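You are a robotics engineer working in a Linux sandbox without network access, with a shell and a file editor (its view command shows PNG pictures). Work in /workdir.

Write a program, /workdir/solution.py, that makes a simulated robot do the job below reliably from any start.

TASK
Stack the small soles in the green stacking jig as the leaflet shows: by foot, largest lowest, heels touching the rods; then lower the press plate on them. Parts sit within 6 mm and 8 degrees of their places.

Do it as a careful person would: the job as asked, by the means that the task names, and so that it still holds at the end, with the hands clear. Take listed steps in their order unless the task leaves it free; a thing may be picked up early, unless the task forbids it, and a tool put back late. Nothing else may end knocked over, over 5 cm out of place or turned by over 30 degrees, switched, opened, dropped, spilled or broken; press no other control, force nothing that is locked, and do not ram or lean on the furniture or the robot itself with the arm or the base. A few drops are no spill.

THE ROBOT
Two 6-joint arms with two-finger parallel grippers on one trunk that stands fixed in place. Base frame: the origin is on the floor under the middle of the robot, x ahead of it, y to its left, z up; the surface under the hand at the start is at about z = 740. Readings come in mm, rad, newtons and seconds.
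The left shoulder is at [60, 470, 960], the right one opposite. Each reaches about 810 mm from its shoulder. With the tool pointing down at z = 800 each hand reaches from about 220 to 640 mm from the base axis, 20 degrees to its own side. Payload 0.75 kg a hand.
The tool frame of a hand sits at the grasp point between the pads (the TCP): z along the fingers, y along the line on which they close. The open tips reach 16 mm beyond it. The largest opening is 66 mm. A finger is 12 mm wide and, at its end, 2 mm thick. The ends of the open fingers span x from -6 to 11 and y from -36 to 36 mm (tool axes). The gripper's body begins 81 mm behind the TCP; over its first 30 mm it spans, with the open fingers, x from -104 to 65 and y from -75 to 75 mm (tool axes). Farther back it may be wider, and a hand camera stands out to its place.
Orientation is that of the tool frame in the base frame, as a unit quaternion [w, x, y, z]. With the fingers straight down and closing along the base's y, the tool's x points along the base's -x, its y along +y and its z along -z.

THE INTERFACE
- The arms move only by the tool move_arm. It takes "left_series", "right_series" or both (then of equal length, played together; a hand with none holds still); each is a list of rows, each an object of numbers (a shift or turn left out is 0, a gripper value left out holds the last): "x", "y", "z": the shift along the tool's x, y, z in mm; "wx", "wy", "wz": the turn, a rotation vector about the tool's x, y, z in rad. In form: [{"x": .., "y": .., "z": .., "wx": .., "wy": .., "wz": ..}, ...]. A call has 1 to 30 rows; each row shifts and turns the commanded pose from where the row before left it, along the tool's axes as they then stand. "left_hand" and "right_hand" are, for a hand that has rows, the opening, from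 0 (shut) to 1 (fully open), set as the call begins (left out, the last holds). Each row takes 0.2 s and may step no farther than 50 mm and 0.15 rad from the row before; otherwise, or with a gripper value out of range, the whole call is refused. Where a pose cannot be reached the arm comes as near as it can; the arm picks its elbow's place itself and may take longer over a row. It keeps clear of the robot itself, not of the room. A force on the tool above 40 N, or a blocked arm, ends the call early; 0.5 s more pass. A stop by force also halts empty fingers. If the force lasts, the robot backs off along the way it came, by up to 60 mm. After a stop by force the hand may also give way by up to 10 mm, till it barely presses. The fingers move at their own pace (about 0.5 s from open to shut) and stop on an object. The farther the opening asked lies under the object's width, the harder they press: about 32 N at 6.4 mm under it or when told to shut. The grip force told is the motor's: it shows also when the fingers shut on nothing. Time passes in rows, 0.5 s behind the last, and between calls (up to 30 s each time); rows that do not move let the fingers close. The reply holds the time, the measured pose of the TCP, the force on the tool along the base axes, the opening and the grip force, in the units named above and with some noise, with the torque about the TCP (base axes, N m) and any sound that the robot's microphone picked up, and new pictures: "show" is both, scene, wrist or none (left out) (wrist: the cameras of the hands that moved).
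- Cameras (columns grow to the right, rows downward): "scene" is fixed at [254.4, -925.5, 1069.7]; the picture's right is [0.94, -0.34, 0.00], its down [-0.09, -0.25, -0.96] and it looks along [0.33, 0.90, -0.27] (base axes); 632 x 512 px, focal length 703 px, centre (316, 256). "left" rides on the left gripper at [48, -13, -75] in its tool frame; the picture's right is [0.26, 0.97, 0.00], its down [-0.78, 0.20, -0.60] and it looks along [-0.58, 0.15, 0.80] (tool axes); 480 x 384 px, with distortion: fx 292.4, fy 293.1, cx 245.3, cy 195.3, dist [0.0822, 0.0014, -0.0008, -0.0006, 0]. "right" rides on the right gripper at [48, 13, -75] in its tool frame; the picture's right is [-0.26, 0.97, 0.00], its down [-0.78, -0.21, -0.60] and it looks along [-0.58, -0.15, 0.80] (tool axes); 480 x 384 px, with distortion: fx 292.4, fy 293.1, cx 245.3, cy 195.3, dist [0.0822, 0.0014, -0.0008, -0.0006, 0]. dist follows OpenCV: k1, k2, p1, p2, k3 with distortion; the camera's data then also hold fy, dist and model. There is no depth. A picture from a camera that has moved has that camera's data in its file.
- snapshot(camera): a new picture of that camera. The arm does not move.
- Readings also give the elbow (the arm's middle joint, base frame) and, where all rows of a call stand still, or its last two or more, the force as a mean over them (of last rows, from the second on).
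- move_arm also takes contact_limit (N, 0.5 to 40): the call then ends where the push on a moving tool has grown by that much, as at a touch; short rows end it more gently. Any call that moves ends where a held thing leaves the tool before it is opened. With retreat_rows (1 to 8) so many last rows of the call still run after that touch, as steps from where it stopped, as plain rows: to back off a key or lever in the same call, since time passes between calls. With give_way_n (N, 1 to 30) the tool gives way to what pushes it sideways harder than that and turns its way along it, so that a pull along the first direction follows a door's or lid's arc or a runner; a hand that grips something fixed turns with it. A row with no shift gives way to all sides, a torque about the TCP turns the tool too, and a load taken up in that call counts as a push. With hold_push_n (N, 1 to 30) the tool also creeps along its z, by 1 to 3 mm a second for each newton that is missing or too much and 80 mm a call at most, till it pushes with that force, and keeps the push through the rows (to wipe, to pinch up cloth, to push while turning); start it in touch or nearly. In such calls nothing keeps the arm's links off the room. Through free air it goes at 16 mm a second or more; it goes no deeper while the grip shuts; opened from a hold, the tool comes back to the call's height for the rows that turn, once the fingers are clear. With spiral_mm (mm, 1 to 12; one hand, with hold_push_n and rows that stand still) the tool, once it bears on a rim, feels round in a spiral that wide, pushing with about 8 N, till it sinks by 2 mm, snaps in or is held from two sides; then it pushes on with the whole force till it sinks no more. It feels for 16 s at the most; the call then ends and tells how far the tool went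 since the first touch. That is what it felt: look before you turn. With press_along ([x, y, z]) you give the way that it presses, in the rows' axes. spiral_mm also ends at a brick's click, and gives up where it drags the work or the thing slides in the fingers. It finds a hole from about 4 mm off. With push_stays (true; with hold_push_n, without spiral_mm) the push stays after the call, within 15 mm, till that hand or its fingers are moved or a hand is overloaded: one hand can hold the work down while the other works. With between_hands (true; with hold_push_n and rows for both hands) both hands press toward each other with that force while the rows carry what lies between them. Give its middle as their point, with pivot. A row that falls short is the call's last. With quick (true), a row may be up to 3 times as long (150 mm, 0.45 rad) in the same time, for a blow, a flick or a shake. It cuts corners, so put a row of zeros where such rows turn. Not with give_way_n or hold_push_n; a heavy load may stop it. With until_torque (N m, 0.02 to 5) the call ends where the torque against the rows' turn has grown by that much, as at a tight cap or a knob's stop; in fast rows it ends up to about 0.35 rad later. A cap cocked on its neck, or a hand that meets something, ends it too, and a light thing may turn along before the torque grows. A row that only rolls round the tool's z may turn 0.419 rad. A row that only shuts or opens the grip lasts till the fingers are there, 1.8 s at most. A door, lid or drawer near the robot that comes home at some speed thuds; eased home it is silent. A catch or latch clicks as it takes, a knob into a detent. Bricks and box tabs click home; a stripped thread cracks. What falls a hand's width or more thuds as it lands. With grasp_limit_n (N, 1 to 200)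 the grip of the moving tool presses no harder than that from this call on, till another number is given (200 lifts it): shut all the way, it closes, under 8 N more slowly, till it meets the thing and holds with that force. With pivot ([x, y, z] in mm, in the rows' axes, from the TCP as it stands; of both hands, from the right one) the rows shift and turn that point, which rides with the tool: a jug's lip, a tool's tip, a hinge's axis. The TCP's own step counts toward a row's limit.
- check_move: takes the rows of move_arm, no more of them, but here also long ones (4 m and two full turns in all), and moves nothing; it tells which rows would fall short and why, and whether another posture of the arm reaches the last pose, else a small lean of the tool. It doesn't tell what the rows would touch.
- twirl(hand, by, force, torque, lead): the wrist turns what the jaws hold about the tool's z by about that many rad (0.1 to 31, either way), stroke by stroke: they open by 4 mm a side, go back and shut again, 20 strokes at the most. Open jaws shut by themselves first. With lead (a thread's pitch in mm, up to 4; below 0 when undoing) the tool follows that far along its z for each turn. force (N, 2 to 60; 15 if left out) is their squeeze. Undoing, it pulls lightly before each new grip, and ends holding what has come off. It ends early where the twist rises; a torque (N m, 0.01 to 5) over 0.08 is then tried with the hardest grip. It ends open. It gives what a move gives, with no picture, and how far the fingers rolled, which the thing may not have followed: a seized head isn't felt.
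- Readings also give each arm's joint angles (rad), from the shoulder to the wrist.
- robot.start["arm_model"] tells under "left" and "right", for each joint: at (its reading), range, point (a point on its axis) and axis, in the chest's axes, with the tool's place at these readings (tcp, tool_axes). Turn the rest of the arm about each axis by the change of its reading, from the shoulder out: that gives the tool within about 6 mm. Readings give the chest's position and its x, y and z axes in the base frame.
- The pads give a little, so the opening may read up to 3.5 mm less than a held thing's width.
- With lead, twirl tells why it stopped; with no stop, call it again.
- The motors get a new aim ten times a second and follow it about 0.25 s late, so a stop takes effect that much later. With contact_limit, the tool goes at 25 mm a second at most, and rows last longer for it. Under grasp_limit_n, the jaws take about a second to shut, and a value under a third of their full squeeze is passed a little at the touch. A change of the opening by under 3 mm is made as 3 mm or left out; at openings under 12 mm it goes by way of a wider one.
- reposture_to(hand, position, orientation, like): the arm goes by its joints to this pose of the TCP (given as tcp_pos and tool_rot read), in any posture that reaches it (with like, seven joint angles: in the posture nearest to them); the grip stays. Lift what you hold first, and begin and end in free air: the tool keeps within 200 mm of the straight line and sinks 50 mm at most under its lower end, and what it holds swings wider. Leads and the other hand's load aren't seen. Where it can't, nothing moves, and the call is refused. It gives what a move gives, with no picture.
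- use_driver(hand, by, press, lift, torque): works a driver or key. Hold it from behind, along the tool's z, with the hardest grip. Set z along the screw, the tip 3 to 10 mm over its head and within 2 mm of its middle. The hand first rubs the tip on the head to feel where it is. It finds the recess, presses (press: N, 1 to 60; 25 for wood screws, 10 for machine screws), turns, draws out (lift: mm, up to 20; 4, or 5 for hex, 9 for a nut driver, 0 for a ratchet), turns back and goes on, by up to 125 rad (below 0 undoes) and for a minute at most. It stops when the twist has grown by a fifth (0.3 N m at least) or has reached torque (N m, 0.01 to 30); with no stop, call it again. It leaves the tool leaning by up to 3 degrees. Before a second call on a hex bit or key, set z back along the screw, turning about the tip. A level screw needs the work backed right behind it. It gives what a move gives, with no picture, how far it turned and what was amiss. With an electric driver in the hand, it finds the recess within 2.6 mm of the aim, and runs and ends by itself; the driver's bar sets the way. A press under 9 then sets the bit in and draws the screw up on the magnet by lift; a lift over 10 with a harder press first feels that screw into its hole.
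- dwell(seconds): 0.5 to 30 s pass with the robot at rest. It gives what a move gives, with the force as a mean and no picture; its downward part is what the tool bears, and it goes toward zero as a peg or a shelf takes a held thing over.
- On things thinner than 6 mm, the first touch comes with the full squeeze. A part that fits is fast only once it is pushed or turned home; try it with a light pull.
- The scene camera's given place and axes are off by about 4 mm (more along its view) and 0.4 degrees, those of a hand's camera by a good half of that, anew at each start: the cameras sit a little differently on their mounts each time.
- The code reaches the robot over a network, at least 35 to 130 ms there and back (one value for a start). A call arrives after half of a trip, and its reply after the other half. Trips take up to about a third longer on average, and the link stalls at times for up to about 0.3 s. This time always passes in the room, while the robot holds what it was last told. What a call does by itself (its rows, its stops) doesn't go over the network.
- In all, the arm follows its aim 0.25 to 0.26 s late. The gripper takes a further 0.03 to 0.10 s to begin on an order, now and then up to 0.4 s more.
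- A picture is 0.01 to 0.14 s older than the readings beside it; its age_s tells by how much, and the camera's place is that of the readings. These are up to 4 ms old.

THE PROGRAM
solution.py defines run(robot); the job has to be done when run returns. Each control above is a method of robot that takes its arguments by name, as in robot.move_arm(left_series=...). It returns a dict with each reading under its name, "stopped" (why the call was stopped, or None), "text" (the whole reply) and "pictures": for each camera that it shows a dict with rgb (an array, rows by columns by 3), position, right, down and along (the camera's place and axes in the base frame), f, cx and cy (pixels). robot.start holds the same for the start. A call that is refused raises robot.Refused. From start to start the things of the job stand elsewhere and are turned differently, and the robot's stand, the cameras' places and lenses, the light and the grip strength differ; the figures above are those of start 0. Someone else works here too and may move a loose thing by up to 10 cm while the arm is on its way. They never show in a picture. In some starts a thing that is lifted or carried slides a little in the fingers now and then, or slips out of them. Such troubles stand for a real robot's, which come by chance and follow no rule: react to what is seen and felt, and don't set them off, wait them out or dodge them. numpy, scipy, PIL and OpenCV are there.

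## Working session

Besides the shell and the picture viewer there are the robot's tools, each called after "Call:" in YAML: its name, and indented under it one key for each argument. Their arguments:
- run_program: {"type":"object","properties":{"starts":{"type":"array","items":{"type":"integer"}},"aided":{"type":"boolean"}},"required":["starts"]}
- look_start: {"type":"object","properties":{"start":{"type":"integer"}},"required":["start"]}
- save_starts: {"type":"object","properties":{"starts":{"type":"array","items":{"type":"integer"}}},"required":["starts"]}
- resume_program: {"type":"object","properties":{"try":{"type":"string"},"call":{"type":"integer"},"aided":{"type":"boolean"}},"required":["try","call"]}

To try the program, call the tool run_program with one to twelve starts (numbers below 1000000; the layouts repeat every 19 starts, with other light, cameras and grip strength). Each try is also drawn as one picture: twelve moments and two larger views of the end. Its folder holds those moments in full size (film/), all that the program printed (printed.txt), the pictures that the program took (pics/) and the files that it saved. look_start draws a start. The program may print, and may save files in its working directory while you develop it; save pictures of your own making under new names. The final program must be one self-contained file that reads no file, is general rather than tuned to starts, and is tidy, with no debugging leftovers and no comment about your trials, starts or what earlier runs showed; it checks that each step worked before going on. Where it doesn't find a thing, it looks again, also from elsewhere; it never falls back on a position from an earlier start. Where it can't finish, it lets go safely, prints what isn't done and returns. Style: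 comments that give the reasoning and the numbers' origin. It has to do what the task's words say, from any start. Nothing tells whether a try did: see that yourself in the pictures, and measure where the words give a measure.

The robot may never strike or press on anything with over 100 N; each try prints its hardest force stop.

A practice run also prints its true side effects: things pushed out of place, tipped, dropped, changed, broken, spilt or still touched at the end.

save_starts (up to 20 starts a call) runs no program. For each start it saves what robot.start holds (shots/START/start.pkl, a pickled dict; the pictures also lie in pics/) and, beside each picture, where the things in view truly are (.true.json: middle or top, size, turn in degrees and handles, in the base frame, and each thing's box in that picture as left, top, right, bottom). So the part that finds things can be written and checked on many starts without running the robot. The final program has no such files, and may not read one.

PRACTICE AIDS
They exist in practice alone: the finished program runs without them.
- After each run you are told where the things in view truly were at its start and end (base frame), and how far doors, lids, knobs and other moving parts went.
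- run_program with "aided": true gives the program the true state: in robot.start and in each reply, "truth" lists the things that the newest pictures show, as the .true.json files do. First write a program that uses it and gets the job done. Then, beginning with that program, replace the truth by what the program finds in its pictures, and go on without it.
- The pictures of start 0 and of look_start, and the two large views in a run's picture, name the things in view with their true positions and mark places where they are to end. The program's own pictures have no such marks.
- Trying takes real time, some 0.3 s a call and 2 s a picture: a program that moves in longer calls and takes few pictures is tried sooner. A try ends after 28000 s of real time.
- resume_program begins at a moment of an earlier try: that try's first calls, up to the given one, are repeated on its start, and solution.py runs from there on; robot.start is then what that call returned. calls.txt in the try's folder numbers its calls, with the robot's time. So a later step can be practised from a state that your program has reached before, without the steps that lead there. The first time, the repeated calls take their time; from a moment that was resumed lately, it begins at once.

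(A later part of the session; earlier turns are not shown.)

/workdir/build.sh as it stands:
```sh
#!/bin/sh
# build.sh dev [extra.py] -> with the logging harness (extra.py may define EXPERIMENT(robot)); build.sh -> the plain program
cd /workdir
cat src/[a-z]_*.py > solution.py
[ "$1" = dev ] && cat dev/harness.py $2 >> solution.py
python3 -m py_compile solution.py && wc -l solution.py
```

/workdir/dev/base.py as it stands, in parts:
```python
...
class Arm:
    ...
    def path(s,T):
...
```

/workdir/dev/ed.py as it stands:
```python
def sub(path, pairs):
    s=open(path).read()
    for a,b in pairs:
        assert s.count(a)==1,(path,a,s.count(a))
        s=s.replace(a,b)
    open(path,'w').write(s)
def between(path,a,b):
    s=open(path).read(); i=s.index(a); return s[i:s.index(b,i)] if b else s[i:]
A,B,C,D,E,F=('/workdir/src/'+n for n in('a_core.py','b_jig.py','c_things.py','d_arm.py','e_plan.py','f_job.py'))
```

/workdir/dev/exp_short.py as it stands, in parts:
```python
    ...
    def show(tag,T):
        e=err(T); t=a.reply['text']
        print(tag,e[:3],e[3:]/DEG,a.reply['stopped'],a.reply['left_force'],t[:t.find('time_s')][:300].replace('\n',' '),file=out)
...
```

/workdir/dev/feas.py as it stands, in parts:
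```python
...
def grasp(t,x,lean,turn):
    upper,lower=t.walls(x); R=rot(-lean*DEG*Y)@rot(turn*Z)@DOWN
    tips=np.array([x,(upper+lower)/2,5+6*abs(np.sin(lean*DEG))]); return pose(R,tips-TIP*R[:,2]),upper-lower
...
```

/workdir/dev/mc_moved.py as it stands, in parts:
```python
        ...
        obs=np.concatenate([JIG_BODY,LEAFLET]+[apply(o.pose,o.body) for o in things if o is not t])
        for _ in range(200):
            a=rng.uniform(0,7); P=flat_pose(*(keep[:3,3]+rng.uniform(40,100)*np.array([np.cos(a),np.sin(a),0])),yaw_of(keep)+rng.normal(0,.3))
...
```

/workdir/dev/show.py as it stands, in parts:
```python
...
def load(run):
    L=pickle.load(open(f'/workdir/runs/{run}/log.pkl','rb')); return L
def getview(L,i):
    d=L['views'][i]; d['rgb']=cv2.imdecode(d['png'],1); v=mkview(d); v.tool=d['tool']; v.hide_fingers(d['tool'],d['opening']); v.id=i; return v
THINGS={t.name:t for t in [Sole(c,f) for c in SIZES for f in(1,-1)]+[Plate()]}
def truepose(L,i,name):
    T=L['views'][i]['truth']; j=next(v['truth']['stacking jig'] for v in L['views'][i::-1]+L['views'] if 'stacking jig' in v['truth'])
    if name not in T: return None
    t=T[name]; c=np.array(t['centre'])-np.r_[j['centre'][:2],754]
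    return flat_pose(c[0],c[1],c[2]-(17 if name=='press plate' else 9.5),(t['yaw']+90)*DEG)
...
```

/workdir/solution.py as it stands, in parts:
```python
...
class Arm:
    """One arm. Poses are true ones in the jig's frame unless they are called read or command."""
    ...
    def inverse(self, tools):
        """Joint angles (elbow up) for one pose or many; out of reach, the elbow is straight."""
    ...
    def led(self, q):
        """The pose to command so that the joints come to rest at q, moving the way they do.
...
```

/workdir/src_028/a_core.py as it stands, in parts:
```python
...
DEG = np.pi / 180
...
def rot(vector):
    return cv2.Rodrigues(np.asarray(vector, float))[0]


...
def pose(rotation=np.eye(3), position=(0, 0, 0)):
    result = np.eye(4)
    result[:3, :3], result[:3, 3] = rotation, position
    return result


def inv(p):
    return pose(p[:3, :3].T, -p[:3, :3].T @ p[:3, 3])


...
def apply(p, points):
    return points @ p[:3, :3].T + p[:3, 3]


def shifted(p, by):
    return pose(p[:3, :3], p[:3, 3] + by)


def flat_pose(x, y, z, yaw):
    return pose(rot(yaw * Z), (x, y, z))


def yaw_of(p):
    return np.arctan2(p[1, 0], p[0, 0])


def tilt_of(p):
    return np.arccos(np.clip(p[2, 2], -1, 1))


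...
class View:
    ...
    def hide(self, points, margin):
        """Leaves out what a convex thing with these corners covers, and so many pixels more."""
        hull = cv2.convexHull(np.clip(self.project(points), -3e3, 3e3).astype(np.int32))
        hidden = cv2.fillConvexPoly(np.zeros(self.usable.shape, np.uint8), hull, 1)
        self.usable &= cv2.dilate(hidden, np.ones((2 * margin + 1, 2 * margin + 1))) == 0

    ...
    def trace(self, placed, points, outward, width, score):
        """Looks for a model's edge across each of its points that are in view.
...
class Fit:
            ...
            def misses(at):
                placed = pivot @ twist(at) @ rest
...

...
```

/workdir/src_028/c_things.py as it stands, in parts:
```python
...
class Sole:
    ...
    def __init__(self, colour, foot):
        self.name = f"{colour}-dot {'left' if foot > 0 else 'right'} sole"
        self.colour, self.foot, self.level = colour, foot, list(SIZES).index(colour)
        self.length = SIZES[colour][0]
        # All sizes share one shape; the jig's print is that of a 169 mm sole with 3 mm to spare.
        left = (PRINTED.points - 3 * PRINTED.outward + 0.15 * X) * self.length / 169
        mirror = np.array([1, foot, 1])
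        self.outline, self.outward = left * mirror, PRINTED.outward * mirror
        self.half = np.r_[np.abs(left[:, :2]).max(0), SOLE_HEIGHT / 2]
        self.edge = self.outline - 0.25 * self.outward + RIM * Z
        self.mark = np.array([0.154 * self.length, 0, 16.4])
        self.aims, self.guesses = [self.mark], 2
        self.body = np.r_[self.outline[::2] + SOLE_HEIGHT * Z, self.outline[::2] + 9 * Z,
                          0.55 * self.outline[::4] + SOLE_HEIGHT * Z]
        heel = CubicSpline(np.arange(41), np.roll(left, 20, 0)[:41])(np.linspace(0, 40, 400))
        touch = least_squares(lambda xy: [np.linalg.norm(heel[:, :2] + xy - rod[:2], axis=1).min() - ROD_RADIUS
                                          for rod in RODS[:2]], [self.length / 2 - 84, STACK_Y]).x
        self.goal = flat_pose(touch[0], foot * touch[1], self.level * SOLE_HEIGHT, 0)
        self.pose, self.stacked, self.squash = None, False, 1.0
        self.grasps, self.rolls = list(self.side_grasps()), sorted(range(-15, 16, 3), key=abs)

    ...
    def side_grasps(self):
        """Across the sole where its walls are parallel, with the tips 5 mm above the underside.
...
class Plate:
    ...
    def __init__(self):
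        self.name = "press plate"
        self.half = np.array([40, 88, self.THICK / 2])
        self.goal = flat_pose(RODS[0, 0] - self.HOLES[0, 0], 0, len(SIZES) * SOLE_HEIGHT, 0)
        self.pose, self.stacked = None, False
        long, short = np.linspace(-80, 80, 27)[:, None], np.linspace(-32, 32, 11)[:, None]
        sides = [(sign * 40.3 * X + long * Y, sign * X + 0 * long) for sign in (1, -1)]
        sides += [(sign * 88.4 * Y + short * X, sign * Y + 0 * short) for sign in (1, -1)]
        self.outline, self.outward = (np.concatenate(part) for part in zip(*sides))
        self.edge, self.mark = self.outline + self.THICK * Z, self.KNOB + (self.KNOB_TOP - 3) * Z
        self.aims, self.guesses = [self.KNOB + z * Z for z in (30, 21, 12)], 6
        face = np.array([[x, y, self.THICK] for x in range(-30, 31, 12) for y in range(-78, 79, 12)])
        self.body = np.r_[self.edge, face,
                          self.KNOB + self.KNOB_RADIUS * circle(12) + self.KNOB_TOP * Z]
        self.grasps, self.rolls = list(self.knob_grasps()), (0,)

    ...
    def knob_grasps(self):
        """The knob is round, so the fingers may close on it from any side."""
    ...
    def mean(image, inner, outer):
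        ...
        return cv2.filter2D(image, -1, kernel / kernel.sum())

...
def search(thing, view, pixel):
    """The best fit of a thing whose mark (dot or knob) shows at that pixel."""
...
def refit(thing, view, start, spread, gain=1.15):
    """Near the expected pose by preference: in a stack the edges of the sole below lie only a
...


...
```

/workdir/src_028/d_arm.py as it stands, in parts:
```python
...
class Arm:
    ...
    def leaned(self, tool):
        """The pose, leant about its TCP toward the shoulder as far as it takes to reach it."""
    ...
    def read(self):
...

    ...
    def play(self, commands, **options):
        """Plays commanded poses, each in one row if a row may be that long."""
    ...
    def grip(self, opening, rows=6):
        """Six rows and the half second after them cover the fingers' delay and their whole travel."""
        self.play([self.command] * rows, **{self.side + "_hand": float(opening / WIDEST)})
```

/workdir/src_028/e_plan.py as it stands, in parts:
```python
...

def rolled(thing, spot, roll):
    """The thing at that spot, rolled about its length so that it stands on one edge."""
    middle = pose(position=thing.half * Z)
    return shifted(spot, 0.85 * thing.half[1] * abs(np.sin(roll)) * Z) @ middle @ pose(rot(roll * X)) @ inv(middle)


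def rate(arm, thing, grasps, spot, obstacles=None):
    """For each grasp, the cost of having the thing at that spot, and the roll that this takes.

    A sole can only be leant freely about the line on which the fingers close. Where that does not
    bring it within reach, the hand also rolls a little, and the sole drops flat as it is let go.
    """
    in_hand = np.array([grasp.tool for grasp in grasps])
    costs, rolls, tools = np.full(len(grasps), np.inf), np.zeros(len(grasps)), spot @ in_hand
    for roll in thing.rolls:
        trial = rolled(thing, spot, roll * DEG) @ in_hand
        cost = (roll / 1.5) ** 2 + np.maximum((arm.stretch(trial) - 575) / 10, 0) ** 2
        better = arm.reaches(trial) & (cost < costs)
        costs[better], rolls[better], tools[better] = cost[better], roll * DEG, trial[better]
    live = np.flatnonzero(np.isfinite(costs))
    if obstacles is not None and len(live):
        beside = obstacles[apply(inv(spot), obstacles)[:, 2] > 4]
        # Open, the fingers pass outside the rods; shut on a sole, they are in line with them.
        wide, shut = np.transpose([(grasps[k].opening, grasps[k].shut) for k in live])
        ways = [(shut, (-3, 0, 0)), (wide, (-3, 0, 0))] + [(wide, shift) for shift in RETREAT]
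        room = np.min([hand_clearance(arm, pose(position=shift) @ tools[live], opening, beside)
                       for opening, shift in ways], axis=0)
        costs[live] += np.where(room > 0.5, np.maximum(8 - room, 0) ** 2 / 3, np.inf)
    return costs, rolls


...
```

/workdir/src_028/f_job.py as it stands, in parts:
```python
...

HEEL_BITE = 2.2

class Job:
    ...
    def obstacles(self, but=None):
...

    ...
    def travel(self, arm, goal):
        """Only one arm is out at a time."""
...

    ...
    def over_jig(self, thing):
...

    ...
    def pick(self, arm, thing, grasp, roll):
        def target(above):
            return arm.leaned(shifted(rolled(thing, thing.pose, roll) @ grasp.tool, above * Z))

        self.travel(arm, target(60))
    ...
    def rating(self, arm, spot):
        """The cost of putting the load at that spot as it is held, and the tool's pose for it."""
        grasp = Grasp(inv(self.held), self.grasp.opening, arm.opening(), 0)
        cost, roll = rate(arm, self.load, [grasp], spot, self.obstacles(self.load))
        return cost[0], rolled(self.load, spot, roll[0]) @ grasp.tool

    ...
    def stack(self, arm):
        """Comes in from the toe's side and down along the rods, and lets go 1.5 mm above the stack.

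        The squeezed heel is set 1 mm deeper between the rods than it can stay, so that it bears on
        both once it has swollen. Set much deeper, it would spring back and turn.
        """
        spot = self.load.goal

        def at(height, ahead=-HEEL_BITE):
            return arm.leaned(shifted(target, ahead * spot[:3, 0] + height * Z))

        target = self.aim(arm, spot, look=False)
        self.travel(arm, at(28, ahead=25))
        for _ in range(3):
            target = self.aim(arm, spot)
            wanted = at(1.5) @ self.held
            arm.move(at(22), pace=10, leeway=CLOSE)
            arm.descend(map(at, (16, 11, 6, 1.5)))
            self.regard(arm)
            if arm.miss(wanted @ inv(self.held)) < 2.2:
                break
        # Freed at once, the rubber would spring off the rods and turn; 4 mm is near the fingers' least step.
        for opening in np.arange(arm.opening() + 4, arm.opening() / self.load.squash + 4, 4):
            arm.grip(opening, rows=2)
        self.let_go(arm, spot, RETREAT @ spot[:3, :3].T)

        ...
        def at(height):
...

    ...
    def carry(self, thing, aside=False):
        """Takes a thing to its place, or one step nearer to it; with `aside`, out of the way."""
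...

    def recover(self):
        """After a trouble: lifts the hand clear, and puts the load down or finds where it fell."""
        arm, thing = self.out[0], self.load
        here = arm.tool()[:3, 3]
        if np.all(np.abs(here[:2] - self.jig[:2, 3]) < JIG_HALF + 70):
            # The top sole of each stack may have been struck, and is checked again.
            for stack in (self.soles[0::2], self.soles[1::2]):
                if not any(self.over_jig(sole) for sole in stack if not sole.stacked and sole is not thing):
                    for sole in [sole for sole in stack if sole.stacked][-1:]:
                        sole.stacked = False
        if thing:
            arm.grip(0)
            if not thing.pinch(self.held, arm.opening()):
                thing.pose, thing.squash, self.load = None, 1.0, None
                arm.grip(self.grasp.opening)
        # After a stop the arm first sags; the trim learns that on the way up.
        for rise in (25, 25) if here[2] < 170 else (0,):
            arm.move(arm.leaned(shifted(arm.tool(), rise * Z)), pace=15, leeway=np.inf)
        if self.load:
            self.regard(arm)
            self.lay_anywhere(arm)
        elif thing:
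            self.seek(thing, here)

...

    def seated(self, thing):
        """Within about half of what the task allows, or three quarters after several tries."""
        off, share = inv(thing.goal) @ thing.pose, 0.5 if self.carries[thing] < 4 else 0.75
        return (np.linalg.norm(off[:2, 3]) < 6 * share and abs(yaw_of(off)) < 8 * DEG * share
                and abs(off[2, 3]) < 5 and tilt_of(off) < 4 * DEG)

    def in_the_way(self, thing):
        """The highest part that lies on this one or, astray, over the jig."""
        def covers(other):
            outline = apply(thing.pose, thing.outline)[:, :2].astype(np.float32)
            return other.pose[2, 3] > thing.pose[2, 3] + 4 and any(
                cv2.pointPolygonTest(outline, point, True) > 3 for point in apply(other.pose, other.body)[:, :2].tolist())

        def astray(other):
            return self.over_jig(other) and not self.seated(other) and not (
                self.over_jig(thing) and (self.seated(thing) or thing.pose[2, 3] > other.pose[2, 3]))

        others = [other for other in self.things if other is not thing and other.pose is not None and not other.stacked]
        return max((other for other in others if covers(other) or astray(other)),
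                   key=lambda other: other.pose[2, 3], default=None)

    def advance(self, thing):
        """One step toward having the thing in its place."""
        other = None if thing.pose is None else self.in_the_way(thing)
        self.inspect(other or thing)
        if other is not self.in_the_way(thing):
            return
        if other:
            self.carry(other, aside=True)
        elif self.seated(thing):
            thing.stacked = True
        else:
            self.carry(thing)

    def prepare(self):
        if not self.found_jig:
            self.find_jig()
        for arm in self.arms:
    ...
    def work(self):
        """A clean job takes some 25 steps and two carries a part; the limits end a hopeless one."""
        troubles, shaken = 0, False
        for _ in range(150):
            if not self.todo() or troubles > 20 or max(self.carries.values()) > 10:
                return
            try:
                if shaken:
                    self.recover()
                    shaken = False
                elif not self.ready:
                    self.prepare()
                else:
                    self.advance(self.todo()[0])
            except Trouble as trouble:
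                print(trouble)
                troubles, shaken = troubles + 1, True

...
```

```bash
cd /workdir && n=$(grep "LETGO green-dot right sole goal" runs/027_start81/trace.txt | head -1 | awk '{print $1}'); awk -v n=$n '$1>=n-28 && $1<=n' runs/027_start81/trace.txt | cut -c1-150; cat > /tmp/tries.py <<'EOF'
import re,glob,numpy as np,collections
C=collections.Counter(); M={}
for f in glob.glob('/workdir/runs/02[378]*/trace.txt'):
    k=0
    for l in open(f):
        w=l.split()
        if w[2]=='PLAN': k=0; step=0
        if w[2]=='mv' and w[4]=='stack': k+=1; step=0
        if w[2]=='mv' and k and w[4] in('stack','descend'):
            m=[float(x) for x in re.search(r'miss \[(.*?)\]',l).group(1).split()]; st=float(l.split('st')[-1]); M.setdefault((st>575,step),[]).append(m); step+=1
        if w[2]=='LETGO' and k: C[k]+=1; k=0
print(C); np.set_printoptions(precision=1,suppress=True)
for k in sorted(M): print(k,len(M[k]),np.mean(M[k],0),np.std(M[k],0))
EOF
python3 /tmp/tries.py
```

```text
195   348       mv r travel [-199.  -41.   67.] miss [ 3.  -1.6 -2.8] [ 0.4 -0.2  0.1] F [0.4, 0.4, 1.0] o 65.9 st495
197   349    fit track green-dot right sole v53 n78 s1.00 sc69 (-191.8 -10.6 -15.0 y76.2 r-0.1 p0.3) d(0.4 0.2 0.0 y0.2 r-0.1 p0.3) true(-192 -12 -14.
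198   351       mv r descend [-199.  -40.   49.] miss [ 0.  -0.   0.1] [-0.1 -0.2  0.1] F [-2.4, -3.7, 1.0] o 65.9 st494
199   352       mv r descend [-199.  -40.   40.] miss [0.  1.2 1.3] [ 0.  -0.1  0.1] F [0.9, -0.1, 2.7] o 65.9 st494
200   353       mv r descend [-199.  -40.   33.] miss [ 0.8  0.5 -0.9] [ 0.1  0.1 -0.1] F [1.2, 1.3, 1.3] o 65.9 st493
201   353    fit track green-dot right sole v54 n69 s0.92 sc63 (-191.8 -10.5 -15.1 y76.2 r-0.1 p0.3) d(0.1 0.0 -0.1 y-0.0 r-0.0 p0.0) true(-192 -12 -1
202   354       mv r descend [-199.  -40.   26.] miss [ 0.1 -0.6 -0. ] [-0.1 -0.1 -0.1] F [1.0, 0.6, 0.7] o 65.9 st493
203   356       mv r descend [-199.  -40.   19.] miss [-0.7  0.7 -0.6] [-0.1  0.2 -0.2] F [-2.8, -4.5, 1.8] o 65.9 st493
204   357       mv r descend [-199.  -40.   13.] miss [-0.6  0.4  0.8] [-0.2  0.1  0.2] F [0.1, 0.3, 0.8] o 65.9 st493
205   358       mv r descend [-199.  -40.    7.] miss [0.3 0.  1.6] [ 0.1 -0.1  0.3] F [-0.4, 1.5, 2.2] o 65.9 st493
207   362       mv r pick [-199.  -40.   52.] miss [ 0.6 -2.  -3.7] [-0.4 -0.  -0.6] F [1.9, 1.6, -2.6] o 35.3 st495
208   362    fit regard green-dot right sole v55 n43 s0.98 sc37 (-190.1 -11.3 26.4 y75.2 r0.1 p1.0) d(1.7 -0.4 0.4 y-0.3 r0.3 p0.3) true(-191 -12 26.5
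211   378       mv r travel [ -8. -54.  51.] miss [-0.9  2.1 -0.9] [ 0.7 -0.2  0.2] F [-5.2, -4.9, 0.0] o 35.3 st594
212   378    fit regard green-dot right sole v56 n44 s1.00 sc38 (24.3 -49.3 30.6 y0.7 r6.2 p-3.1) d(0.2 0.0 0.5 y0.3 r0.1 p-0.4) true(23 -50 30.5 y1 t
213   380       mv r stack [-36. -54.  44.] miss [-1.8 -2.  -1.8] [-0.5  0.7  0.3] F [8.3, 8.2, -2.1] o 35.3 st588
214   381       mv r descend [-36. -54.  38.] miss [ 0.4 -0.2  0.6] [-0.  -0.  -0.1] F [-2.5, -3.8, 0.6] o 35.3 st588
215   382       mv r descend [-36. -54.  33.] miss [1.6 1.9 3.6] [ 0.3 -0.5  0. ] F [1.3, 1.1, 2.0] o 35.3 st588
216   383       mv r descend [-36. -54.  28.] miss [-1.2 -0.4 -3.8] [-0.3  0.3 -0. ] F [-3.3, -4.0, -0.5] o 35.3 st588
217   384       mv r descend [-36. -54.  24.] miss [0.2 0.7 1.4] [ 0.1  0.1 -0.1] F [5.8, 6.1, -2.1] o 35.3 st587
218   384    fit regard green-dot right sole v57 n45 s1.00 sc38 (-3.9 -51.8 5.6 y-0.2 r3.3 p-1.9) d(-0.8 0.3 1.4 y0.0 r0.2 p-2.0) true(-4 -52 4.5 y0 t
223   391 LETGO green-dot right sole goal (-3.2 3.0 11.4 y-0.1 r3.6 p-2.0)
Counter({1: 80, 2: 24, 3: 10})
(False, 0) 26 [-1.3 -0.  -3.3] [1.2 1.1 1.1]
(False, 1) 27 [-0.2 -0.   0.7] [0.8 1.1 1.5]
(False, 2) 29 [0.3 0.2 1.3] [1.4 1.1 1.9]
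(False, 3) 31 [ 0.2 -0.3  0.6] [1.1 1.2 2.2]
(False, 4) 33 [-0.   0.1  0. ] [0.9 1.1 1.3]
(True, 0) 132 [-0.6 -0.1 -2.4] [1.4 1.5 2.5]
(True, 1) 131 [ 0.1 -0.1  0.8] [1.3 1.1 2.4]
(True, 2) 129 [ 0.2 -0.1  0.4] [1.2 1.3 3. ]
(True, 3) 127 [ 0.   0.  -0.2] [1.1 1.3 2.6]
(True, 4) 125 [ 0.2 -0.   0.4] [1.  1.  2.2]
```

```bash
cd /workdir && awk '$1>=380 && $1<=412' runs/028_start86/trace.txt | grep -v "mv . descend\|fit search\|fit level\|fit_in" | cut -c1-185; echo; awk '$1>=345 && $1<=356' runs/028_start82/trace.txt | grep  "regard\|PLAN" | cut -c1-185
```

```text
380   636       mv l travel [-11.  55.  67.] miss [ 3.6 -0.5  6.6] [-0.5 -0.9 -0.2] F [-1.2, 1.1, 0.1] o 32.2 st590
381   636    fit regard red-dot left sole v89 n48 s1.00 sc40 (20.4 52.9 54.3 y-0.2 r-0.5 p-1.0) d(-0.0 -0.0 0.2 y0.0 r0.0 p-0.1) true(21 53 54.5 y-1 t1)
382   638       mv l stack [-38.  55.  61.] miss [-2.7  1.8 -6.7] [0.3 0.7 0.3] F [7.0, -5.3, -1.9] o 32.2 st568
387   642    fit regard red-dot left sole v90 n46 s1.00 sc38 (-11.4 53.2 22.4 y-0.1 r-0.2 p-0.3) d(0.2 0.1 0.6 y0.0 r-0.0 p-0.4) true(-11 53 22.5 y0 t0)
391   648 LETGO red-dot left sole goal (-6.2 0.2 -0.6 y0.5 r0.2 p0.3)
393   652       mv l let_go [-33.  55.  98.] miss [-0.2 -0.5 -2.1] [ 0.4  0.5 -0. ] F [1.4, -0.9, -2.9] o 63.9 st579
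394   654       mv l travel [ 37.  65. 149.] miss [2.9 1.6 1.7] [-0.2 -0.6  0.4] F [2.9, -2.1, 1.6] o 63.9 st593
395   654    fit track red-dot left sole v91 n134 s0.96 sc94 (-9.6 53.8 19.4 y0.4 r-0.1 p-1.3) d(-1.1 0.0 0.4 y0.4 r-0.1 p-1.3) true(-9 54 18.5 y0 t0)
395   654 CHECK red-dot left sole ok (-1.2 0.2 -0.7 y0.1 r-0.0 p-0.0) jig (0.0 -0.1 0.0 y-0.1 r0.0 p-0.0)
396   657       mv l travel [ 33. 394. 132.] miss [-3.   0.4  0.7] [ 0.4  0.4 -0.1] F [0.2, -0.5, 2.3] o 63.9 st447
397   657    fit track red-dot right sole v92 n131 s0.94 sc100 (19.6 371.6 -5.1 y2.5 r-0.3 p-0.2) d(-0.2 -0.1 0.1 y0.1 r-0.3 p-0.2) true(19 372 -5.5 y2 t0)
397   657 PLAN red-dot right sole left F x-26 lean20/0 roll0 relay(-192.0 30.0 -14.0 y75.0 r0.0 p-0.0)
397   657 TROUBLE the left arm has no free way
398   661       mv l recover [ 31. 395. 157.] miss [-0.1 -0.5 -1.3] [-0.2  0.3  0. ] F [2.5, -0.2, -1.4] o 63.9 st452
399   662       mv l recover [ 30. 394. 181.] miss [ 0.4 -0.2 -1.8] [-0.1 -0.  -0.2] F [0.3, -0.2, -3.1] o 63.9 st461
400   664       mv l travel [ 33. 394. 132.] miss [1.2 0.5 2.1] [ 0.2 -0.2  0.2] F [0.3, -0.6, 1.6] o 63.9 st446
401   664    fit track red-dot right sole v93 n130 s0.93 sc99 (19.5 371.7 -4.9 y2.5 r-0.2 p-0.1) d(-0.2 0.0 0.2 y0.1 r-0.2 p-0.1) true(19 372 -5.5 y2 t0)
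401   664 PLAN red-dot right sole left U x-26 lean0/0 roll0 relay(-192.0 30.0 -14.0 y75.0 r0.0 p-0.0)
402   671       mv l travel [ -6. 370.  76.] miss [-1.  -4.9 -1.2] [ 0.1 -0.3 -0. ] F [1.2, -0.2, 1.3] o 63.9 st481
404   673    fit track red-dot right sole v94 n124 s1.00 sc102 (20.0 371.5 -4.7 y2.5 r0.1 p0.5) d(0.5 -0.2 0.2 y0.0 r0.1 p0.5) true(19 372 -5.5 y2 t0)
408   677    fit track red-dot right sole v95 n123 s1.00 sc103 (20.7 371.8 -4.7 y2.4 r0.1 p0.4) d(0.7 0.3 -0.0 y-0.1 r0.1 p-0.0) true(19 372 -5.5 y2 t0)

347   589    fit regard blue-dot left sole v84 n49 s0.98 sc42 (-17.1 52.2 39.9 y0.1 r-0.4 p-0.8) d(0.2 0.1 0.3 y0.1 r-0.1 p-0.4) true(-17 52 39.5 y0 t1)
348   589    fit regard blue-dot left sole v85 n49 s0.98 sc42 (-17.0 52.2 39.9 y0.1 r-0.5 p-0.8) d(0.0 -0.0 0.0 y-0.0 r-0.0 p-0.0) true(-17 52 39.5 y0 t1)
354   595    fit regard blue-dot left sole v86 n37 s0.74 sc30 (-18.3 54.7 40.9 y0.3 r0.2 p-1.4) d(0.6 0.0 1.6 y0.1 r0.0 p-1.2) true(-18 54 39.5 y0 t1)
```

```bash
cd /workdir && cat > /tmp/drift2.py <<'EOF'
import sys,pickle,glob; sys.path.insert(0,'/workdir')
import solution as S
from solution import *
np.set_printoptions(precision=2,suppress=True,linewidth=200)
rows=[];J=[]
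for r in sorted(glob.glob('/workdir/runs/02[78]*')):
    L=pickle.load(open(r+'/log.pkl','rb')); P=[e for e in L['log'] if e['k']=='play']
    arms={s:Arm(type('R',(),dict(start=L['start'])),s) for s in('left','right')}
    k=0
    while k<len(P):
        if P[k]['options'] and len(P[k]['commands'])==2:
            j=k
            while len(P[j]['commands'])==2 and P[j]['options']: j+=1
            a=arms[P[k]['side']]; b=P[k]['before']; q=a.inverse(b); a.heading=P[k]['heading']; l1=a.led(q); a.heading=np.zeros(6); l0=a.led(q)
            cmd=P[k]['commands'][-1]
            rows.append(np.r_[P[j]['read'][:3,3]-b[:3,3], l1[:3,3]-l0[:3,3], cmd[:3,3]-l0[:3,3], P[k]['read'][:3,3]-b[:3,3]])
            J.append(np.r_[a.inverse(P[j]['read'])-q, a.inverse(cmd)-a.inverse(l0), P[k]['heading']]*1e3)
            k=j
        k+=1
R=np.array(rows); J=np.array(J); print(len(R)); print('drift mean',R[:,:3].mean(0),'sd',R[:,:3].std(0),'first step',R[:,9:].mean(0),R[:,9:].std(0))
for i in range(3): print('xyz'[i],'corr lead',np.corrcoef(R[:,i],R[:,3+i])[0,1].round(2),'corr cmd-eq',np.corrcoef(R[:,i],R[:,6+i])[0,1].round(2),np.polyfit(R[:,6+i],R[:,i],1))
for i in range(6): print('joint',i,'drift',J[:,i].mean().round(1),J[:,i].std().round(1),'offset',J[:,6+i].mean().round(1),J[:,6+i].std().round(1),'corr',np.corrcoef(J[:,i],J[:,6+i])[0,1].round(2),np.polyfit(J[:,6+i],J[:,i],1),'corr heading',np.corrcoef(J[:,i],J[:,12+i])[0,1].round(2))
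print(R[np.argsort(R[:,2])][[0,1,2,3,-4,-3,-2,-1]])
EOF
python3 /tmp/drift2.py
```

```text
62
drift mean [-0.3   0.07 -2.04] sd [1.23 0.93 2.54] first step [-0.02  0.07 -0.9 ] [0.69 0.48 1.15]
x corr lead 0.66 corr cmd-eq 0.58 [0.31 1.1 ]
y corr lead 0.67 corr cmd-eq 0.49 [ 0.08 -0.05]
z corr lead 0.77 corr cmd-eq 0.78 [0.34 4.76]
joint 0 drift 0.2 1.9 offset 1.0 3.4 corr 0.66 [ 0.38 -0.2 ] corr heading 0.59
joint 1 drift 2.0 4.8 offset 21.4 12.6 corr 0.62 [ 0.24 -3.02] corr heading 0.77
joint 2 drift 2.7 7.8 offset 22.1 16.5 corr 0.21 [0.1  0.47] corr heading 0.49
joint 3 drift 0.1 4.6 offset 1.5 5.5 corr 0.56 [ 0.47 -0.61] corr heading 0.45
joint 4 drift -2.8 6.4 offset -9.5 8.3 corr 0.11 [ 0.08 -2.05] corr heading 0.19
joint 5 drift 0.2 4.6 offset 0.9 4.5 corr 0.37 [ 0.38 -0.17] corr heading 0.48
[[ -1.5    1.3   -9.3   -2.57   1.   -12.25  -4.89   3.65 -26.67  -0.1   -0.1   -1.7 ]
 [ -2.3    0.9   -7.6   -3.11   1.45 -12.65  -6.27   5.1  -23.91  -0.5    0.3   -2.1 ]
 [ -2.5   -0.9   -5.2   -3.15   1.39 -12.59  -7.94   5.75 -22.89  -0.4   -0.3   -0.4 ]
 [ -1.    -1.9   -5.    -1.33  -2.94 -12.02  -5.13  -4.82 -23.29  -0.1   -0.7   -2.7 ]
 [ -0.2    0.     2.1    1.67   0.63   6.69  -0.85   4.    -4.1   -0.6    0.2    0.5 ]
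 [  0.3    0.     2.9   -0.58  -1.47   7.4   -0.75   3.77  -2.43   0.    -0.2    0.8 ]
 [  0.3   -0.3    4.5    0.06  -1.44   6.76  -2.9    1.81  -4.84  -0.9   -0.1    0.2 ]
 [  0.     1.2    6.3   -0.29   1.97   7.12  -3.51  -2.43  -4.26   0.4    0.5    0.2 ]]
```

```bash
cd /workdir && cat dev/common.py | head -30; cat > dev/bench_low.py <<'EOF'
exec(open('/workdir/dev/show.py').read().split("if __name__")[0])
import glob,re
rng=np.random.default_rng(0); OUT=[]
for r in [r for a in sys.argv[1:] for r in sorted(glob.glob(f'/workdir/runs/{a}*'))]:
    run=r.split('/')[-1]; L=load(run); lines=open(r+'/trace.txt').read().splitlines()
    for k,l in enumerate(lines):
        w=l.split()
        if w[2]=='CHECK' and 'ok' in w and 'sole' in w and w[3]!='green-dot':
            name=' '.join(w[3:6]); top=THINGS[name]
            e=[e for e in L['log'] if e['k']=='fit' and e['name']==name and e['who'] in('track','level') and L['views'][e['view']]['n']<=int(w[0])][-1]; i=e['view']
            stack=[t for t in THINGS.values() if getattr(t,'foot',0)==top.foot]
            for low in stack[:top.level]:
                T=truepose(L,i,low.name)
                if T is None: continue
                for off in (0,6):
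                    v=getview(L,i); v.hide(apply(e['pose'],top.body),2)
                    for mid in stack[low.level+1:top.level]:
                        M=truepose(L,i,mid.name); v.hide(apply(mid.goal if M is None else M,mid.body),2)
                    a=rng.uniform(-1.57,1.57); st=T@flat_pose(-off*np.cos(a),-off*np.sin(a),0,-off*np.sin(a)/80); st[2,3]=low.goal[2,3]
                    f=refit(low,v,st,(1e-3,1e-3,0.06,4,4,0.5)); d=inv(T)@f.pose
                    OUT.append((top.level-low.level,off,f.count,f.share,*d[:2,3],yaw_of(d)/DEG))
O=np.array(OUT); np.set_printoptions(precision=2,suppress=True)
for depth in(1,2,3):
    for off in(0,6):
        S=O[(O[:,0]==depth)&(O[:,1]==off)]; e=np.hypot(S[:,4],S[:,5]); ok=(S[:,2]>25)&(S[:,3]>.7)
        print(depth,off,len(S),'count',np.percentile(S[:,2],[5,50]),'share',np.percentile(S[:,3],[5,50]),'ok',ok.mean().round(2),'err',np.percentile(e[ok],[50,90,100]) if ok.any() else '','mean',S[ok,4:].mean(0))
EOF
./build.sh; python3 dev/bench_low.py 027 028 023
```

```text
import sys,pickle; sys.path.insert(0,'/workdir/dev')
from sheet import *
import glob
for f in sorted(glob.glob('/workdir/src/[a-y]_*.py')): exec(compile(open(f).read(),f,'exec'))
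np.set_printoptions(precision=2,suppress=True,linewidth=170)
def mkview(d):
    P=d['pose']; v=View(dict(rgb=d['rgb'],f=d['focal'][0],fy=d['focal'][1],cx=d['centre'][0],cy=d['centre'][1],dist=d['dist'],right=P[:3,0],down=P[:3,1],along=P[:3,2],position=P[:3,3]))
    v.d=d; v.side=d.get('side'); v.opening=d.get('opening'); v.mount=d.get('mount'); return v
def darkmask(v):
    dark=(cv2.GaussianBlur(v.rgb.max(2),(0,0),1)<0.3*np.percentile(v.rgb.max(2),80)).astype(np.uint8)
    dark=cv2.morphologyEx(dark,cv2.MORPH_OPEN,np.ones((9,9),np.uint8))
    v.usable&=cv2.dilate(dark,np.ones((9,9),np.uint8))==0
def draw(v,sets,scale=2,crop=None):
    im=cv2.resize(v.rgb,None,fx=scale,fy=scale,interpolation=cv2.INTER_CUBIC)
    for uv,col in sets:
        for p in uv:
            if abs(p).max()<5000: cv2.circle(im,tuple(np.round(((p+.5)*scale-.5)*8).astype(int).tolist()),8,col,-1,cv2.LINE_AA,3)
    return im
def fingermask(v,side=None,opening=None,mount=None):
    tool=v.pose@inv(v.mount); m=np.zeros(v.usable.shape,np.uint8); o=v.opening/2
    for s in(1,-1):
        P=np.array([[x*w,s*(o+y*t),z] for z,w,t in((16,6,2),(-45,26,24)) for x in(1,-1) for y in(0,1)])
        P=np.concatenate([P[:4]+(P[4:]-P[:4])*t for t in np.linspace(0,1,6)])
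        cv2.fillConvexPoly(m,cv2.convexHull(np.clip(v.project(apply(tool,P)),-3000,3000).astype(np.int32)),1)
    v.usable&=cv2.dilate(m,np.ones((15,15),np.uint8))==0
1453 solution.py
1 0 79 count [18. 40.] share [0.5  0.74] ok 0.62 err [1.81 3.61 6.88] mean [-0.43  0.03 -0.02]
1 6 79 count [ 4. 38.] share [0.14 0.66] ok 0.43 err [ 2.29  8.36 11.21] mean [-0.23 -0.41 -0.15]
2 0 52 count [18.1 42. ] share [0.51 0.8 ] ok 0.71 err [1.7  6.24 6.81] mean [ 0.04 -0.28  0.06]
2 6 52 count [ 2.65 35.  ] share [0.16 0.74] ok 0.52 err [1.84 7.43 8.86] mean [-0.05 -0.25 -0.32]
3 0 26 count [ 1.  31.5] share [0.13 0.9 ] ok 0.54 err [1.78 6.3  7.29] mean [-0.   -1.07  0.4 ]
3 6 26 count [11.75 34.  ] share [0.26 0.81] ok 0.62 err [5.22 8.51 8.76] mean [ 0.46 -0.21 -0.08]
```

```bash
cd /workdir && python3 - <<'EOF'
exec(open('/workdir/dev/ed.py').read())
sub(D,[('''        """Six rows and the half second after them cover the fingers' delay and their whole travel."""
        self.play(''','''        """Six rows and the half second after them cover the fingers' delay and their whole travel.

        The lead for friction is taken back first; under it, the joints would creep on meanwhile.
        """
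        if self.heading.any():
            self.heading = np.zeros(6)
            self.play([self.trim @ self.led(self.inverse(self.read()))])
        self.play(''')])
sub(C,[("self.grasps, self.rolls = list(self.side_grasps()), sorted(range(-15, 16, 3), key=abs)","self.grasps, self.most_roll = list(self.side_grasps()), 15"),
("self.grasps, self.rolls = list(self.knob_grasps()), (0,)","self.grasps, self.most_roll = list(self.knob_grasps()), 0")])
sub(E,[('''def rolled(thing, spot, roll):
    """The thing at that spot, rolled about its length so that it stands on one edge."""
    middle = pose(position=thing.half * Z)
    return shifted(spot, 0.85 * thing.half[1] * abs(np.sin(roll)) * Z) @ middle @ pose(rot(roll * X)) @ inv(middle)


def rate(arm, thing, grasps, spot, obstacles=None):
''','''def rolled(thing, spot, roll, rise=0.85):
    """The thing at that spot, rolled about its length and raised so that it stands on one edge."""
    middle = pose(position=thing.half * Z)
    return shifted(spot, rise * thing.half[1] * abs(np.sin(roll)) * Z) @ middle @ pose(rot(roll * X)) @ inv(middle)


def rate(arm, thing, grasps, spot, obstacles=None, holding=False):
'''),
("    for roll in thing.rolls:\n","    for roll in range(-thing.most_roll, thing.most_roll + 1, 1 if holding else 3):\n"),
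('''        costs[live] += np.where(room > 0.5, np.maximum(8 - room, 0) ** 2 / 3, np.inf)
''','''        # A load that has slid a little need not be taken anew: the 3 mm more are for the hand's misses.
        costs[live] += np.where(room > (-2.5 if holding else 0.5), np.maximum(8 - room, 0) ** 2 / 3, np.inf)
''')])
sub(F,[("HEEL_BITE = 2.2","HEEL_BITE = 1.6"),
('''            return arm.leaned(shifted(rolled(thing, thing.pose, roll) @ grasp.tool, above * Z))
''','''            # A rolled hand goes down till its lower finger nearly touches, so that the upper one still bites.
            return arm.leaned(shifted(rolled(thing, thing.pose, roll, rise=0.4) @ grasp.tool, above * Z))
'''),
("spot, self.obstacles(self.load))\n        return cost[0]","spot, self.obstacles(self.load), holding=True)\n        return cost[0]"),
("wanted = at(1.5) @ self.held","wanted = at(2) @ self.held"),("(16, 11, 6, 1.5)","(16, 11, 6, 2)"),
('''            # The top sole of each stack may have been struck, and is checked again.
            for stack in (self.soles[0::2], self.soles[1::2]):
                if not any(self.over_jig(sole) for sole in stack if not sole.stacked and sole is not thing):
                    for sole in [sole for sole in stack if sole.stacked][-1:]:
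                        sole.stacked = False
''','''            self.doubt_stacks()
'''),
('''    def recover(self):
''','''    def doubt_stacks(self):
        """The top sole of each stack may have been struck, and is checked again."""
        for stack in (self.soles[0::2], self.soles[1::2]):
            if not any(self.over_jig(sole) for sole in stack if not sole.stacked and sole is not self.load):
                for sole in [sole for sole in stack if sole.stacked][-1:]:
                    sole.stacked = False

    def recover(self):
'''),
(between(F,'    def seated(self, thing):','    def in_the_way'),'''    def off_place(self, thing):
        """How far a thing lies from its place, as a share of the 6 mm and 8 degrees allowed."""
        off = inv(thing.goal) @ thing.pose
        if abs(off[2, 3]) > 5 or tilt_of(off) > 4 * DEG:
            return np.inf
        return max(np.linalg.norm(off[:2, 3]) / 6, abs(yaw_of(off)) / (8 * DEG))

    def seated(self, thing):
        """The picture may be wrong by 1 mm, and the soles that follow may drag this one by 2 mm."""
        return self.off_place(thing) < (0.5 if self.carries[thing] < 4 else 0.7)

'''),
('''            thing.stacked = True
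        else:
''','''            thing.stacked = True
        elif self.over_jig(thing) and thing.goal[2, 3] > 0 and self.off_place(thing) > 1.5:
            # What threw it so far may have shifted the soles under it, which only show once it is gone.
            self.carry(thing, aside=True)
            self.doubt_stacks()
        else:
'''),
("range(150)","range(200)"),("self.carries.values()) > 10","self.carries.values()) > 14"),("troubles > 20","troubles > 25")])
EOF
grep -n "\.rolls" src/*.py dev/*.py; ./build.sh dev
```

```text
1590 solution.py
```

Call:
run_program:
  starts: [86]
  aided: true

```text
start 86: the program ran to its end; ended at 881 s after 593 calls; force stops 0; side effects: none; picture: runs/029_start86/film.png
truly, at the start (base frame, mm): red-dot right sole middle [559.0, 442.0, 758.0], turned -88.0 degrees; yellow-dot left sole middle [570.0, 351.0, 758.0], turned -95.0 degrees; green-dot right sole middle [551.0, 264.0, 758.0], turned -93.0 degrees; blue-dot left sole middle [448.0, 363.0, 758.0], turned -5.0 degrees; green-dot left sole middle [559.0, -137.0, 758.0], turned -86.0 degrees; yellow-dot right sole middle [580.0, -224.0, 758.0], turned -83.0 degrees; red-dot left sole middle [571.0, -315.0, 758.0], turned -91.0 degrees; blue-dot right sole middle [326.0, 293.0, 754.0], turned -179.0 degrees; press plate middle [362.0, -99.0, 766.0], turned 94.0 degrees; stacking jig middle [540.0, 70.0, 796.0], turned -90.0 degrees; sole board middle [500.0, 352.0, 744.0], turned -91.0 degrees; press plate board middle [510.0, -227.0, 748.0], turned -88.0 degrees
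truly, at the end (base frame, mm): red-dot right sole middle [532.0, 17.0, 782.0], turned -90.0 degrees; yellow-dot left sole middle [516.0, 123.0, 820.0], turned -91.0 degrees; green-dot right sole middle [539.0, 19.0, 763.0], turned -88.0 degrees; blue-dot left sole middle [523.0, 121.0, 801.0], turned -92.0 degrees; green-dot left sole middle [538.0, 124.0, 763.0], turned -90.0 degrees; yellow-dot right sole middle [514.0, 17.0, 820.0], turned -89.0 degrees; red-dot left sole middle [531.0, 123.0, 782.0], turned -90.0 degrees; blue-dot right sole middle [525.0, 18.0, 801.0], turned -90.0 degrees; press plate middle [486.0, 70.0, 847.0], turned -90.0 degrees; sole board middle [500.0, 352.0, 744.0], turned -91.0 degrees; press plate board middle [510.0, -227.0, 748.0], turned -88.0 degrees
the jig does not show clearly
the left arm has no free way
The soles are stacked and the press plate lies on them.
calls 593 sim 881 real 402
```

```bash
cd /workdir && python3 dev/sum.py 029; python3 dev/rolls.py 029; n=$(grep "TROUBLE the jig" runs/029_start86/trace.txt | awk '{print $1}');  awk -v n=$n '$1>=n-12 && $1<=n+8' runs/029_start86/trace.txt | grep -v "descend" | cut -c1-180; sed -i 's/02\[78\]\*/029*/' /tmp/drift2.py; python3 /tmp/drift2.py | head -2
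```

```text
029_start86 gL:r> gL:l =(-1,0,0°) gR:lr-8 [179 the jig does not show clearly] =(-1,0,0°) =(-0,3,3°) rL:r> rL:l =(-1,-0,-0°) rR:l> [252 the left arm has no free way] rR:l> rR:lBr-3 =(-0,-0,-0°) bL:l =(-1,-2,-2°) bR:lB bR:lB =(1,2,0°) yL:l =(1,-0,-1°) yR:rBr3 =(-1,1,1°) pP:rB> pP:lB =(0,0,0°)
foot lvl  x y z yaw roll pitch -> x y yaw
[[-1.   0.  -4.   0.7  2.2  0.1 -7.5  0.5  1.5  4.2  2. ]
 [-1.   1.  -1.5 -0.6  4.7 -0.  -2.6 -1.2 -0.7  0.2 -0.2]
 [-1.   2.   0.9 -1.8  9.2 -0.9 -1.4  0.4  3.3  0.9  4. ]
 [ 1.   0.  -1.5  1.   4.  -1.2 -0.1 -2.9 -1.3  0.7  0.4]
 [ 1.   3.   0.6 -0.4  4.6  0.3 -0.1  0.   1.5 -0.3 -0.9]
 [ 1.   1.  -1.5  0.   2.4 -0.3  0.1 -1.  -1.   0.4 -0.2]
 [ 1.   2.  -1.3 -0.6  3.1 -0.1  0.2 -1.5 -0.8 -1.4 -2.2]
 [-1.   2.   0.2  1.5  3.9 -0.1  0.3  0.9  1.2  1.9  0.3]
 [-1.   3.  -1.6  1.2  4.7 -0.   3.1  0.6 -1.4  1.3  0.8]]
-10.5 -4.5 1 letgo [-4.   0.7  2.2  0.1 -7.5  0.5] final [1.5 4.2 2. ] sd [0. 0. 0.] max [1.5 4.2 2. ]
-4.5 -2 1 letgo [-1.5 -0.6  4.7  0.  -2.6 -1.2] final [-0.7  0.2 -0.2] sd [0. 0. 0.] max [0.7 0.2 0.2]
-2 2 6 letgo [-0.4 -0.1  4.5 -0.4 -0.2 -0.7] final [0.5 0.4 0.2] sd [1.7 1.  1.9] max [3.3 1.9 4. ]
2 4.5 1 letgo [-1.6  1.2  4.7  0.   3.1  0.6] final [-1.4  1.3  0.8] sd [0. 0. 0.] max [1.4 1.3 0.8]
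foot 1 4 [-0.9  0.   3.5 -0.3  0.  -1.4] [-0.4 -0.1 -0.7] [1.1 0.8 1. ]
foot -1 2 [ 0.6 -0.2  6.5 -0.5 -0.5  0.7] [2.3 1.4 2.1] [1.  0.5 1.8]
167   253    fit regard green-dot right sole v45 n42 s1.00 sc37 (-3.4 -50.7 3.1 y0.8 r-7.5 p0.6) d(1.0 0.1 0.8 y0.3 r-0.1 p0.2) true(-4 -49 3.5 y1 t7)
173   260 LETGO green-dot right sole goal (-4.0 0.7 2.2 y0.1 r-7.5 p0.5)
175   263       mv l let_go [-34. -49.  81.] miss [-0.4 -1.5 -3.3] [ 0.1  0.5 -0.5] F [0.6, -0.7, -2.6] o 65.7 st594
176   265       mv l travel [ 29. -23. 133.] miss [-1.6  1.1 -2.3] [ 0.3 -0.1  0.1] F [2.0, -0.8, 0.7] o 65.7 st593
177   265    fit search press plate v46 n93 s0.80 sc71 (-178.8 -169.8 -4.3 y-176.8 r4.5 p-1.4) d(0.0 0.0 0.0 y-0.0 r-0.0 p-0.0) true(-178 -169 -5.0 y-176 t5)
177   265    fit track green-dot right sole v46 n117 s0.84 sc71 (0.2 -49.3 2.1 y2.0 r1.5 p0.7) d(1.3 3.6 2.1 y2.0 r1.5 p0.7) true(-2 -51 -0.5 y3 t0)
177   265    fit fit_in jig v46 n23 s1.00 sc22 (-0.5 0.4 -0.0 y-0.1 r0.0 p-0.0) d(-0.6 -0.2 -0.0 y-0.2 r0.0 p-0.0) 
178   268       mv l travel [-17.  42. 240.] miss [0.  0.2 0.4] [ 0.1  0.  -0.1] F [6.1, -5.9, 0.1] o 65.7 st550
179   268    fit fit_in jig v47 n19 s0.86 sc17 (-0.3 0.4 0.0 y-0.1 r0.0 p-0.0) d(-0.4 -0.2 0.0 y-0.2 r0.0 p-0.0) 
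179   268    fit fit_in jig v47 n35 s0.34 sc25 (16.9 -62.8 0.0 y6.8 r-0.0 p0.0) d(0.8 0.5 0.0 y2.8 r-0.0 p0.0) 
179   268 TROUBLE the jig does not show clearly
180   269       mv l recover [-17.  42. 240.] miss [-0.1  0.1  0.2] [-0. -0. -0.] F [3.2, -2.6, 0.4] o 65.7 st551
181   272       mv l travel [ 23.  79. 134.] miss [2.5 1.  1.4] [-0.2 -0.3  0.2] F [0.2, 0.6, 0.6] o 65.7 st529
182   272    fit track green-dot left sole v48 n130 s0.93 sc98 (-2.3 54.3 -0.6 y0.5 r0.5 p-0.2) d(0.3 0.1 0.5 y0.1 r0.5 p-0.2) true(-2 54 -0.5 y0 t0)
182   272    fit level green-dot left sole v48 n131 s0.94 sc97 (-2.3 54.1 -0.9 y0.4 r0.0 p-0.0) d(-0.0 -0.2 -0.3 y-0.1 r-0.5 p0.2) true(-2 54 -0.5 y0 t0)
182   272    fit fit_in jig v48 n108 s0.98 sc92 (0.2 0.2 -0.1 y0.1 r0.0 p0.0) d(0.1 -0.4 -0.1 y0.0 r0.0 p0.0) 
182   272 CHECK green-dot left sole ok (-1.2 0.4 -0.9 y0.3 r0.0 p-0.0) jig (0.2 0.2 0.0 y0.1 r0.0 p-0.0)
183   274       mv l travel [ 13.  -3. 133.] miss [-2.9 -3.5 -1.2] [-0.2  0.1 -0.4] F [-1.4, 1.8, 0.6] o 65.7 st530
184   274    fit search press plate v49 n81 s0.74 sc71 (-178.1 -169.6 -4.9 y-176.7 r4.5 p-0.7) d(0.0 0.0 0.0 y-0.0 r-0.0 p-0.0) true(-178 -169 -5.0 y-176 t5)
184   274    fit track green-dot right sole v49 n129 s0.92 sc108 (-1.8 -50.0 -0.5 y2.6 r1.2 p-0.1) d(-2.0 -0.7 -2.6 y0.6 r-0.3 p-0.8) true(-2 -51 -0.5 y3 t0)
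184   274    fit fit_in jig v49 n28 s0.97 sc27 (0.0 0.5 -0.1 y-0.1 r0.0 p0.0) d(-0.2 0.3 -0.1 y-0.2 r0.0 p0.0) 
184   274 CHECK green-dot right sole ok (-0.4 3.0 -0.5 y2.8 r1.2 p-0.1) jig (0.0 0.5 0.0 y-0.1 r0.0 p-0.0)
186   285       mv l park [-262.  349.  266.] miss [-0.5  0.8  2.2] [ 0.1  0.  -0. ] F [2.9, -0.8, 0.9] o 65.7 st343
187   288       mv r travel [  29. -406.  133.] miss [ 3.9  2.3 -0.7] [-0.  -0.2  0.2] F [1.0, 0.4, 1.4] o 66.0 st540
9
drift mean [ 0.06 -0.28  0.04] sd [1.24 0.64 1.37] first step [ 0.26 -0.23  0.52] [0.76 0.58 1.1 ]
numpy/lib/_function_base_impl.py:3065: RuntimeWarning: invalid value encountered in divide
  c /= stddev[:, None]
numpy/lib/_function_base_impl.py:3066: RuntimeWarning: invalid value encountered in divide
  c /= stddev[None, :]
```

```bash
cd /workdir && cat runs/0{19,20,23,27,28,29}*/trace.txt | grep "fit_in jig" | awk '{print substr($7,2), substr($8,2)}' | python3 -c "
import sys,numpy as np
a=np.loadtxt(sys.stdin); print(len(a)); print(np.percentile(a[:,0],[0,1,5,10,25,50]),np.percentile(a[:,1],[0,1,5,10,50])); print(a[a[:,0]<35].tolist()); print(a[a[:,1]<.85].tolist())"; python3 dev/show.py 029_start86 46 47 49 50
```

```text
299
[ 19.    22.96  38.6   58.    85.   103.  ] [0.34   0.7994 0.95   0.97   0.99  ]
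[[24.0, 0.92], [19.0, 0.95], [34.0, 1.0], [33.0, 1.0], [21.0, 0.95], [29.0, 0.97], [33.0, 0.97], [31.0, 0.7], [23.0, 1.0], [19.0, 0.86], [28.0, 0.97], [29.0, 1.0], [33.0, 1.0], [33.0, 0.77]]
[[39.0, 0.8], [95.0, 0.84], [92.0, 0.84], [31.0, 0.7], [35.0, 0.34], [33.0, 0.77]]
```

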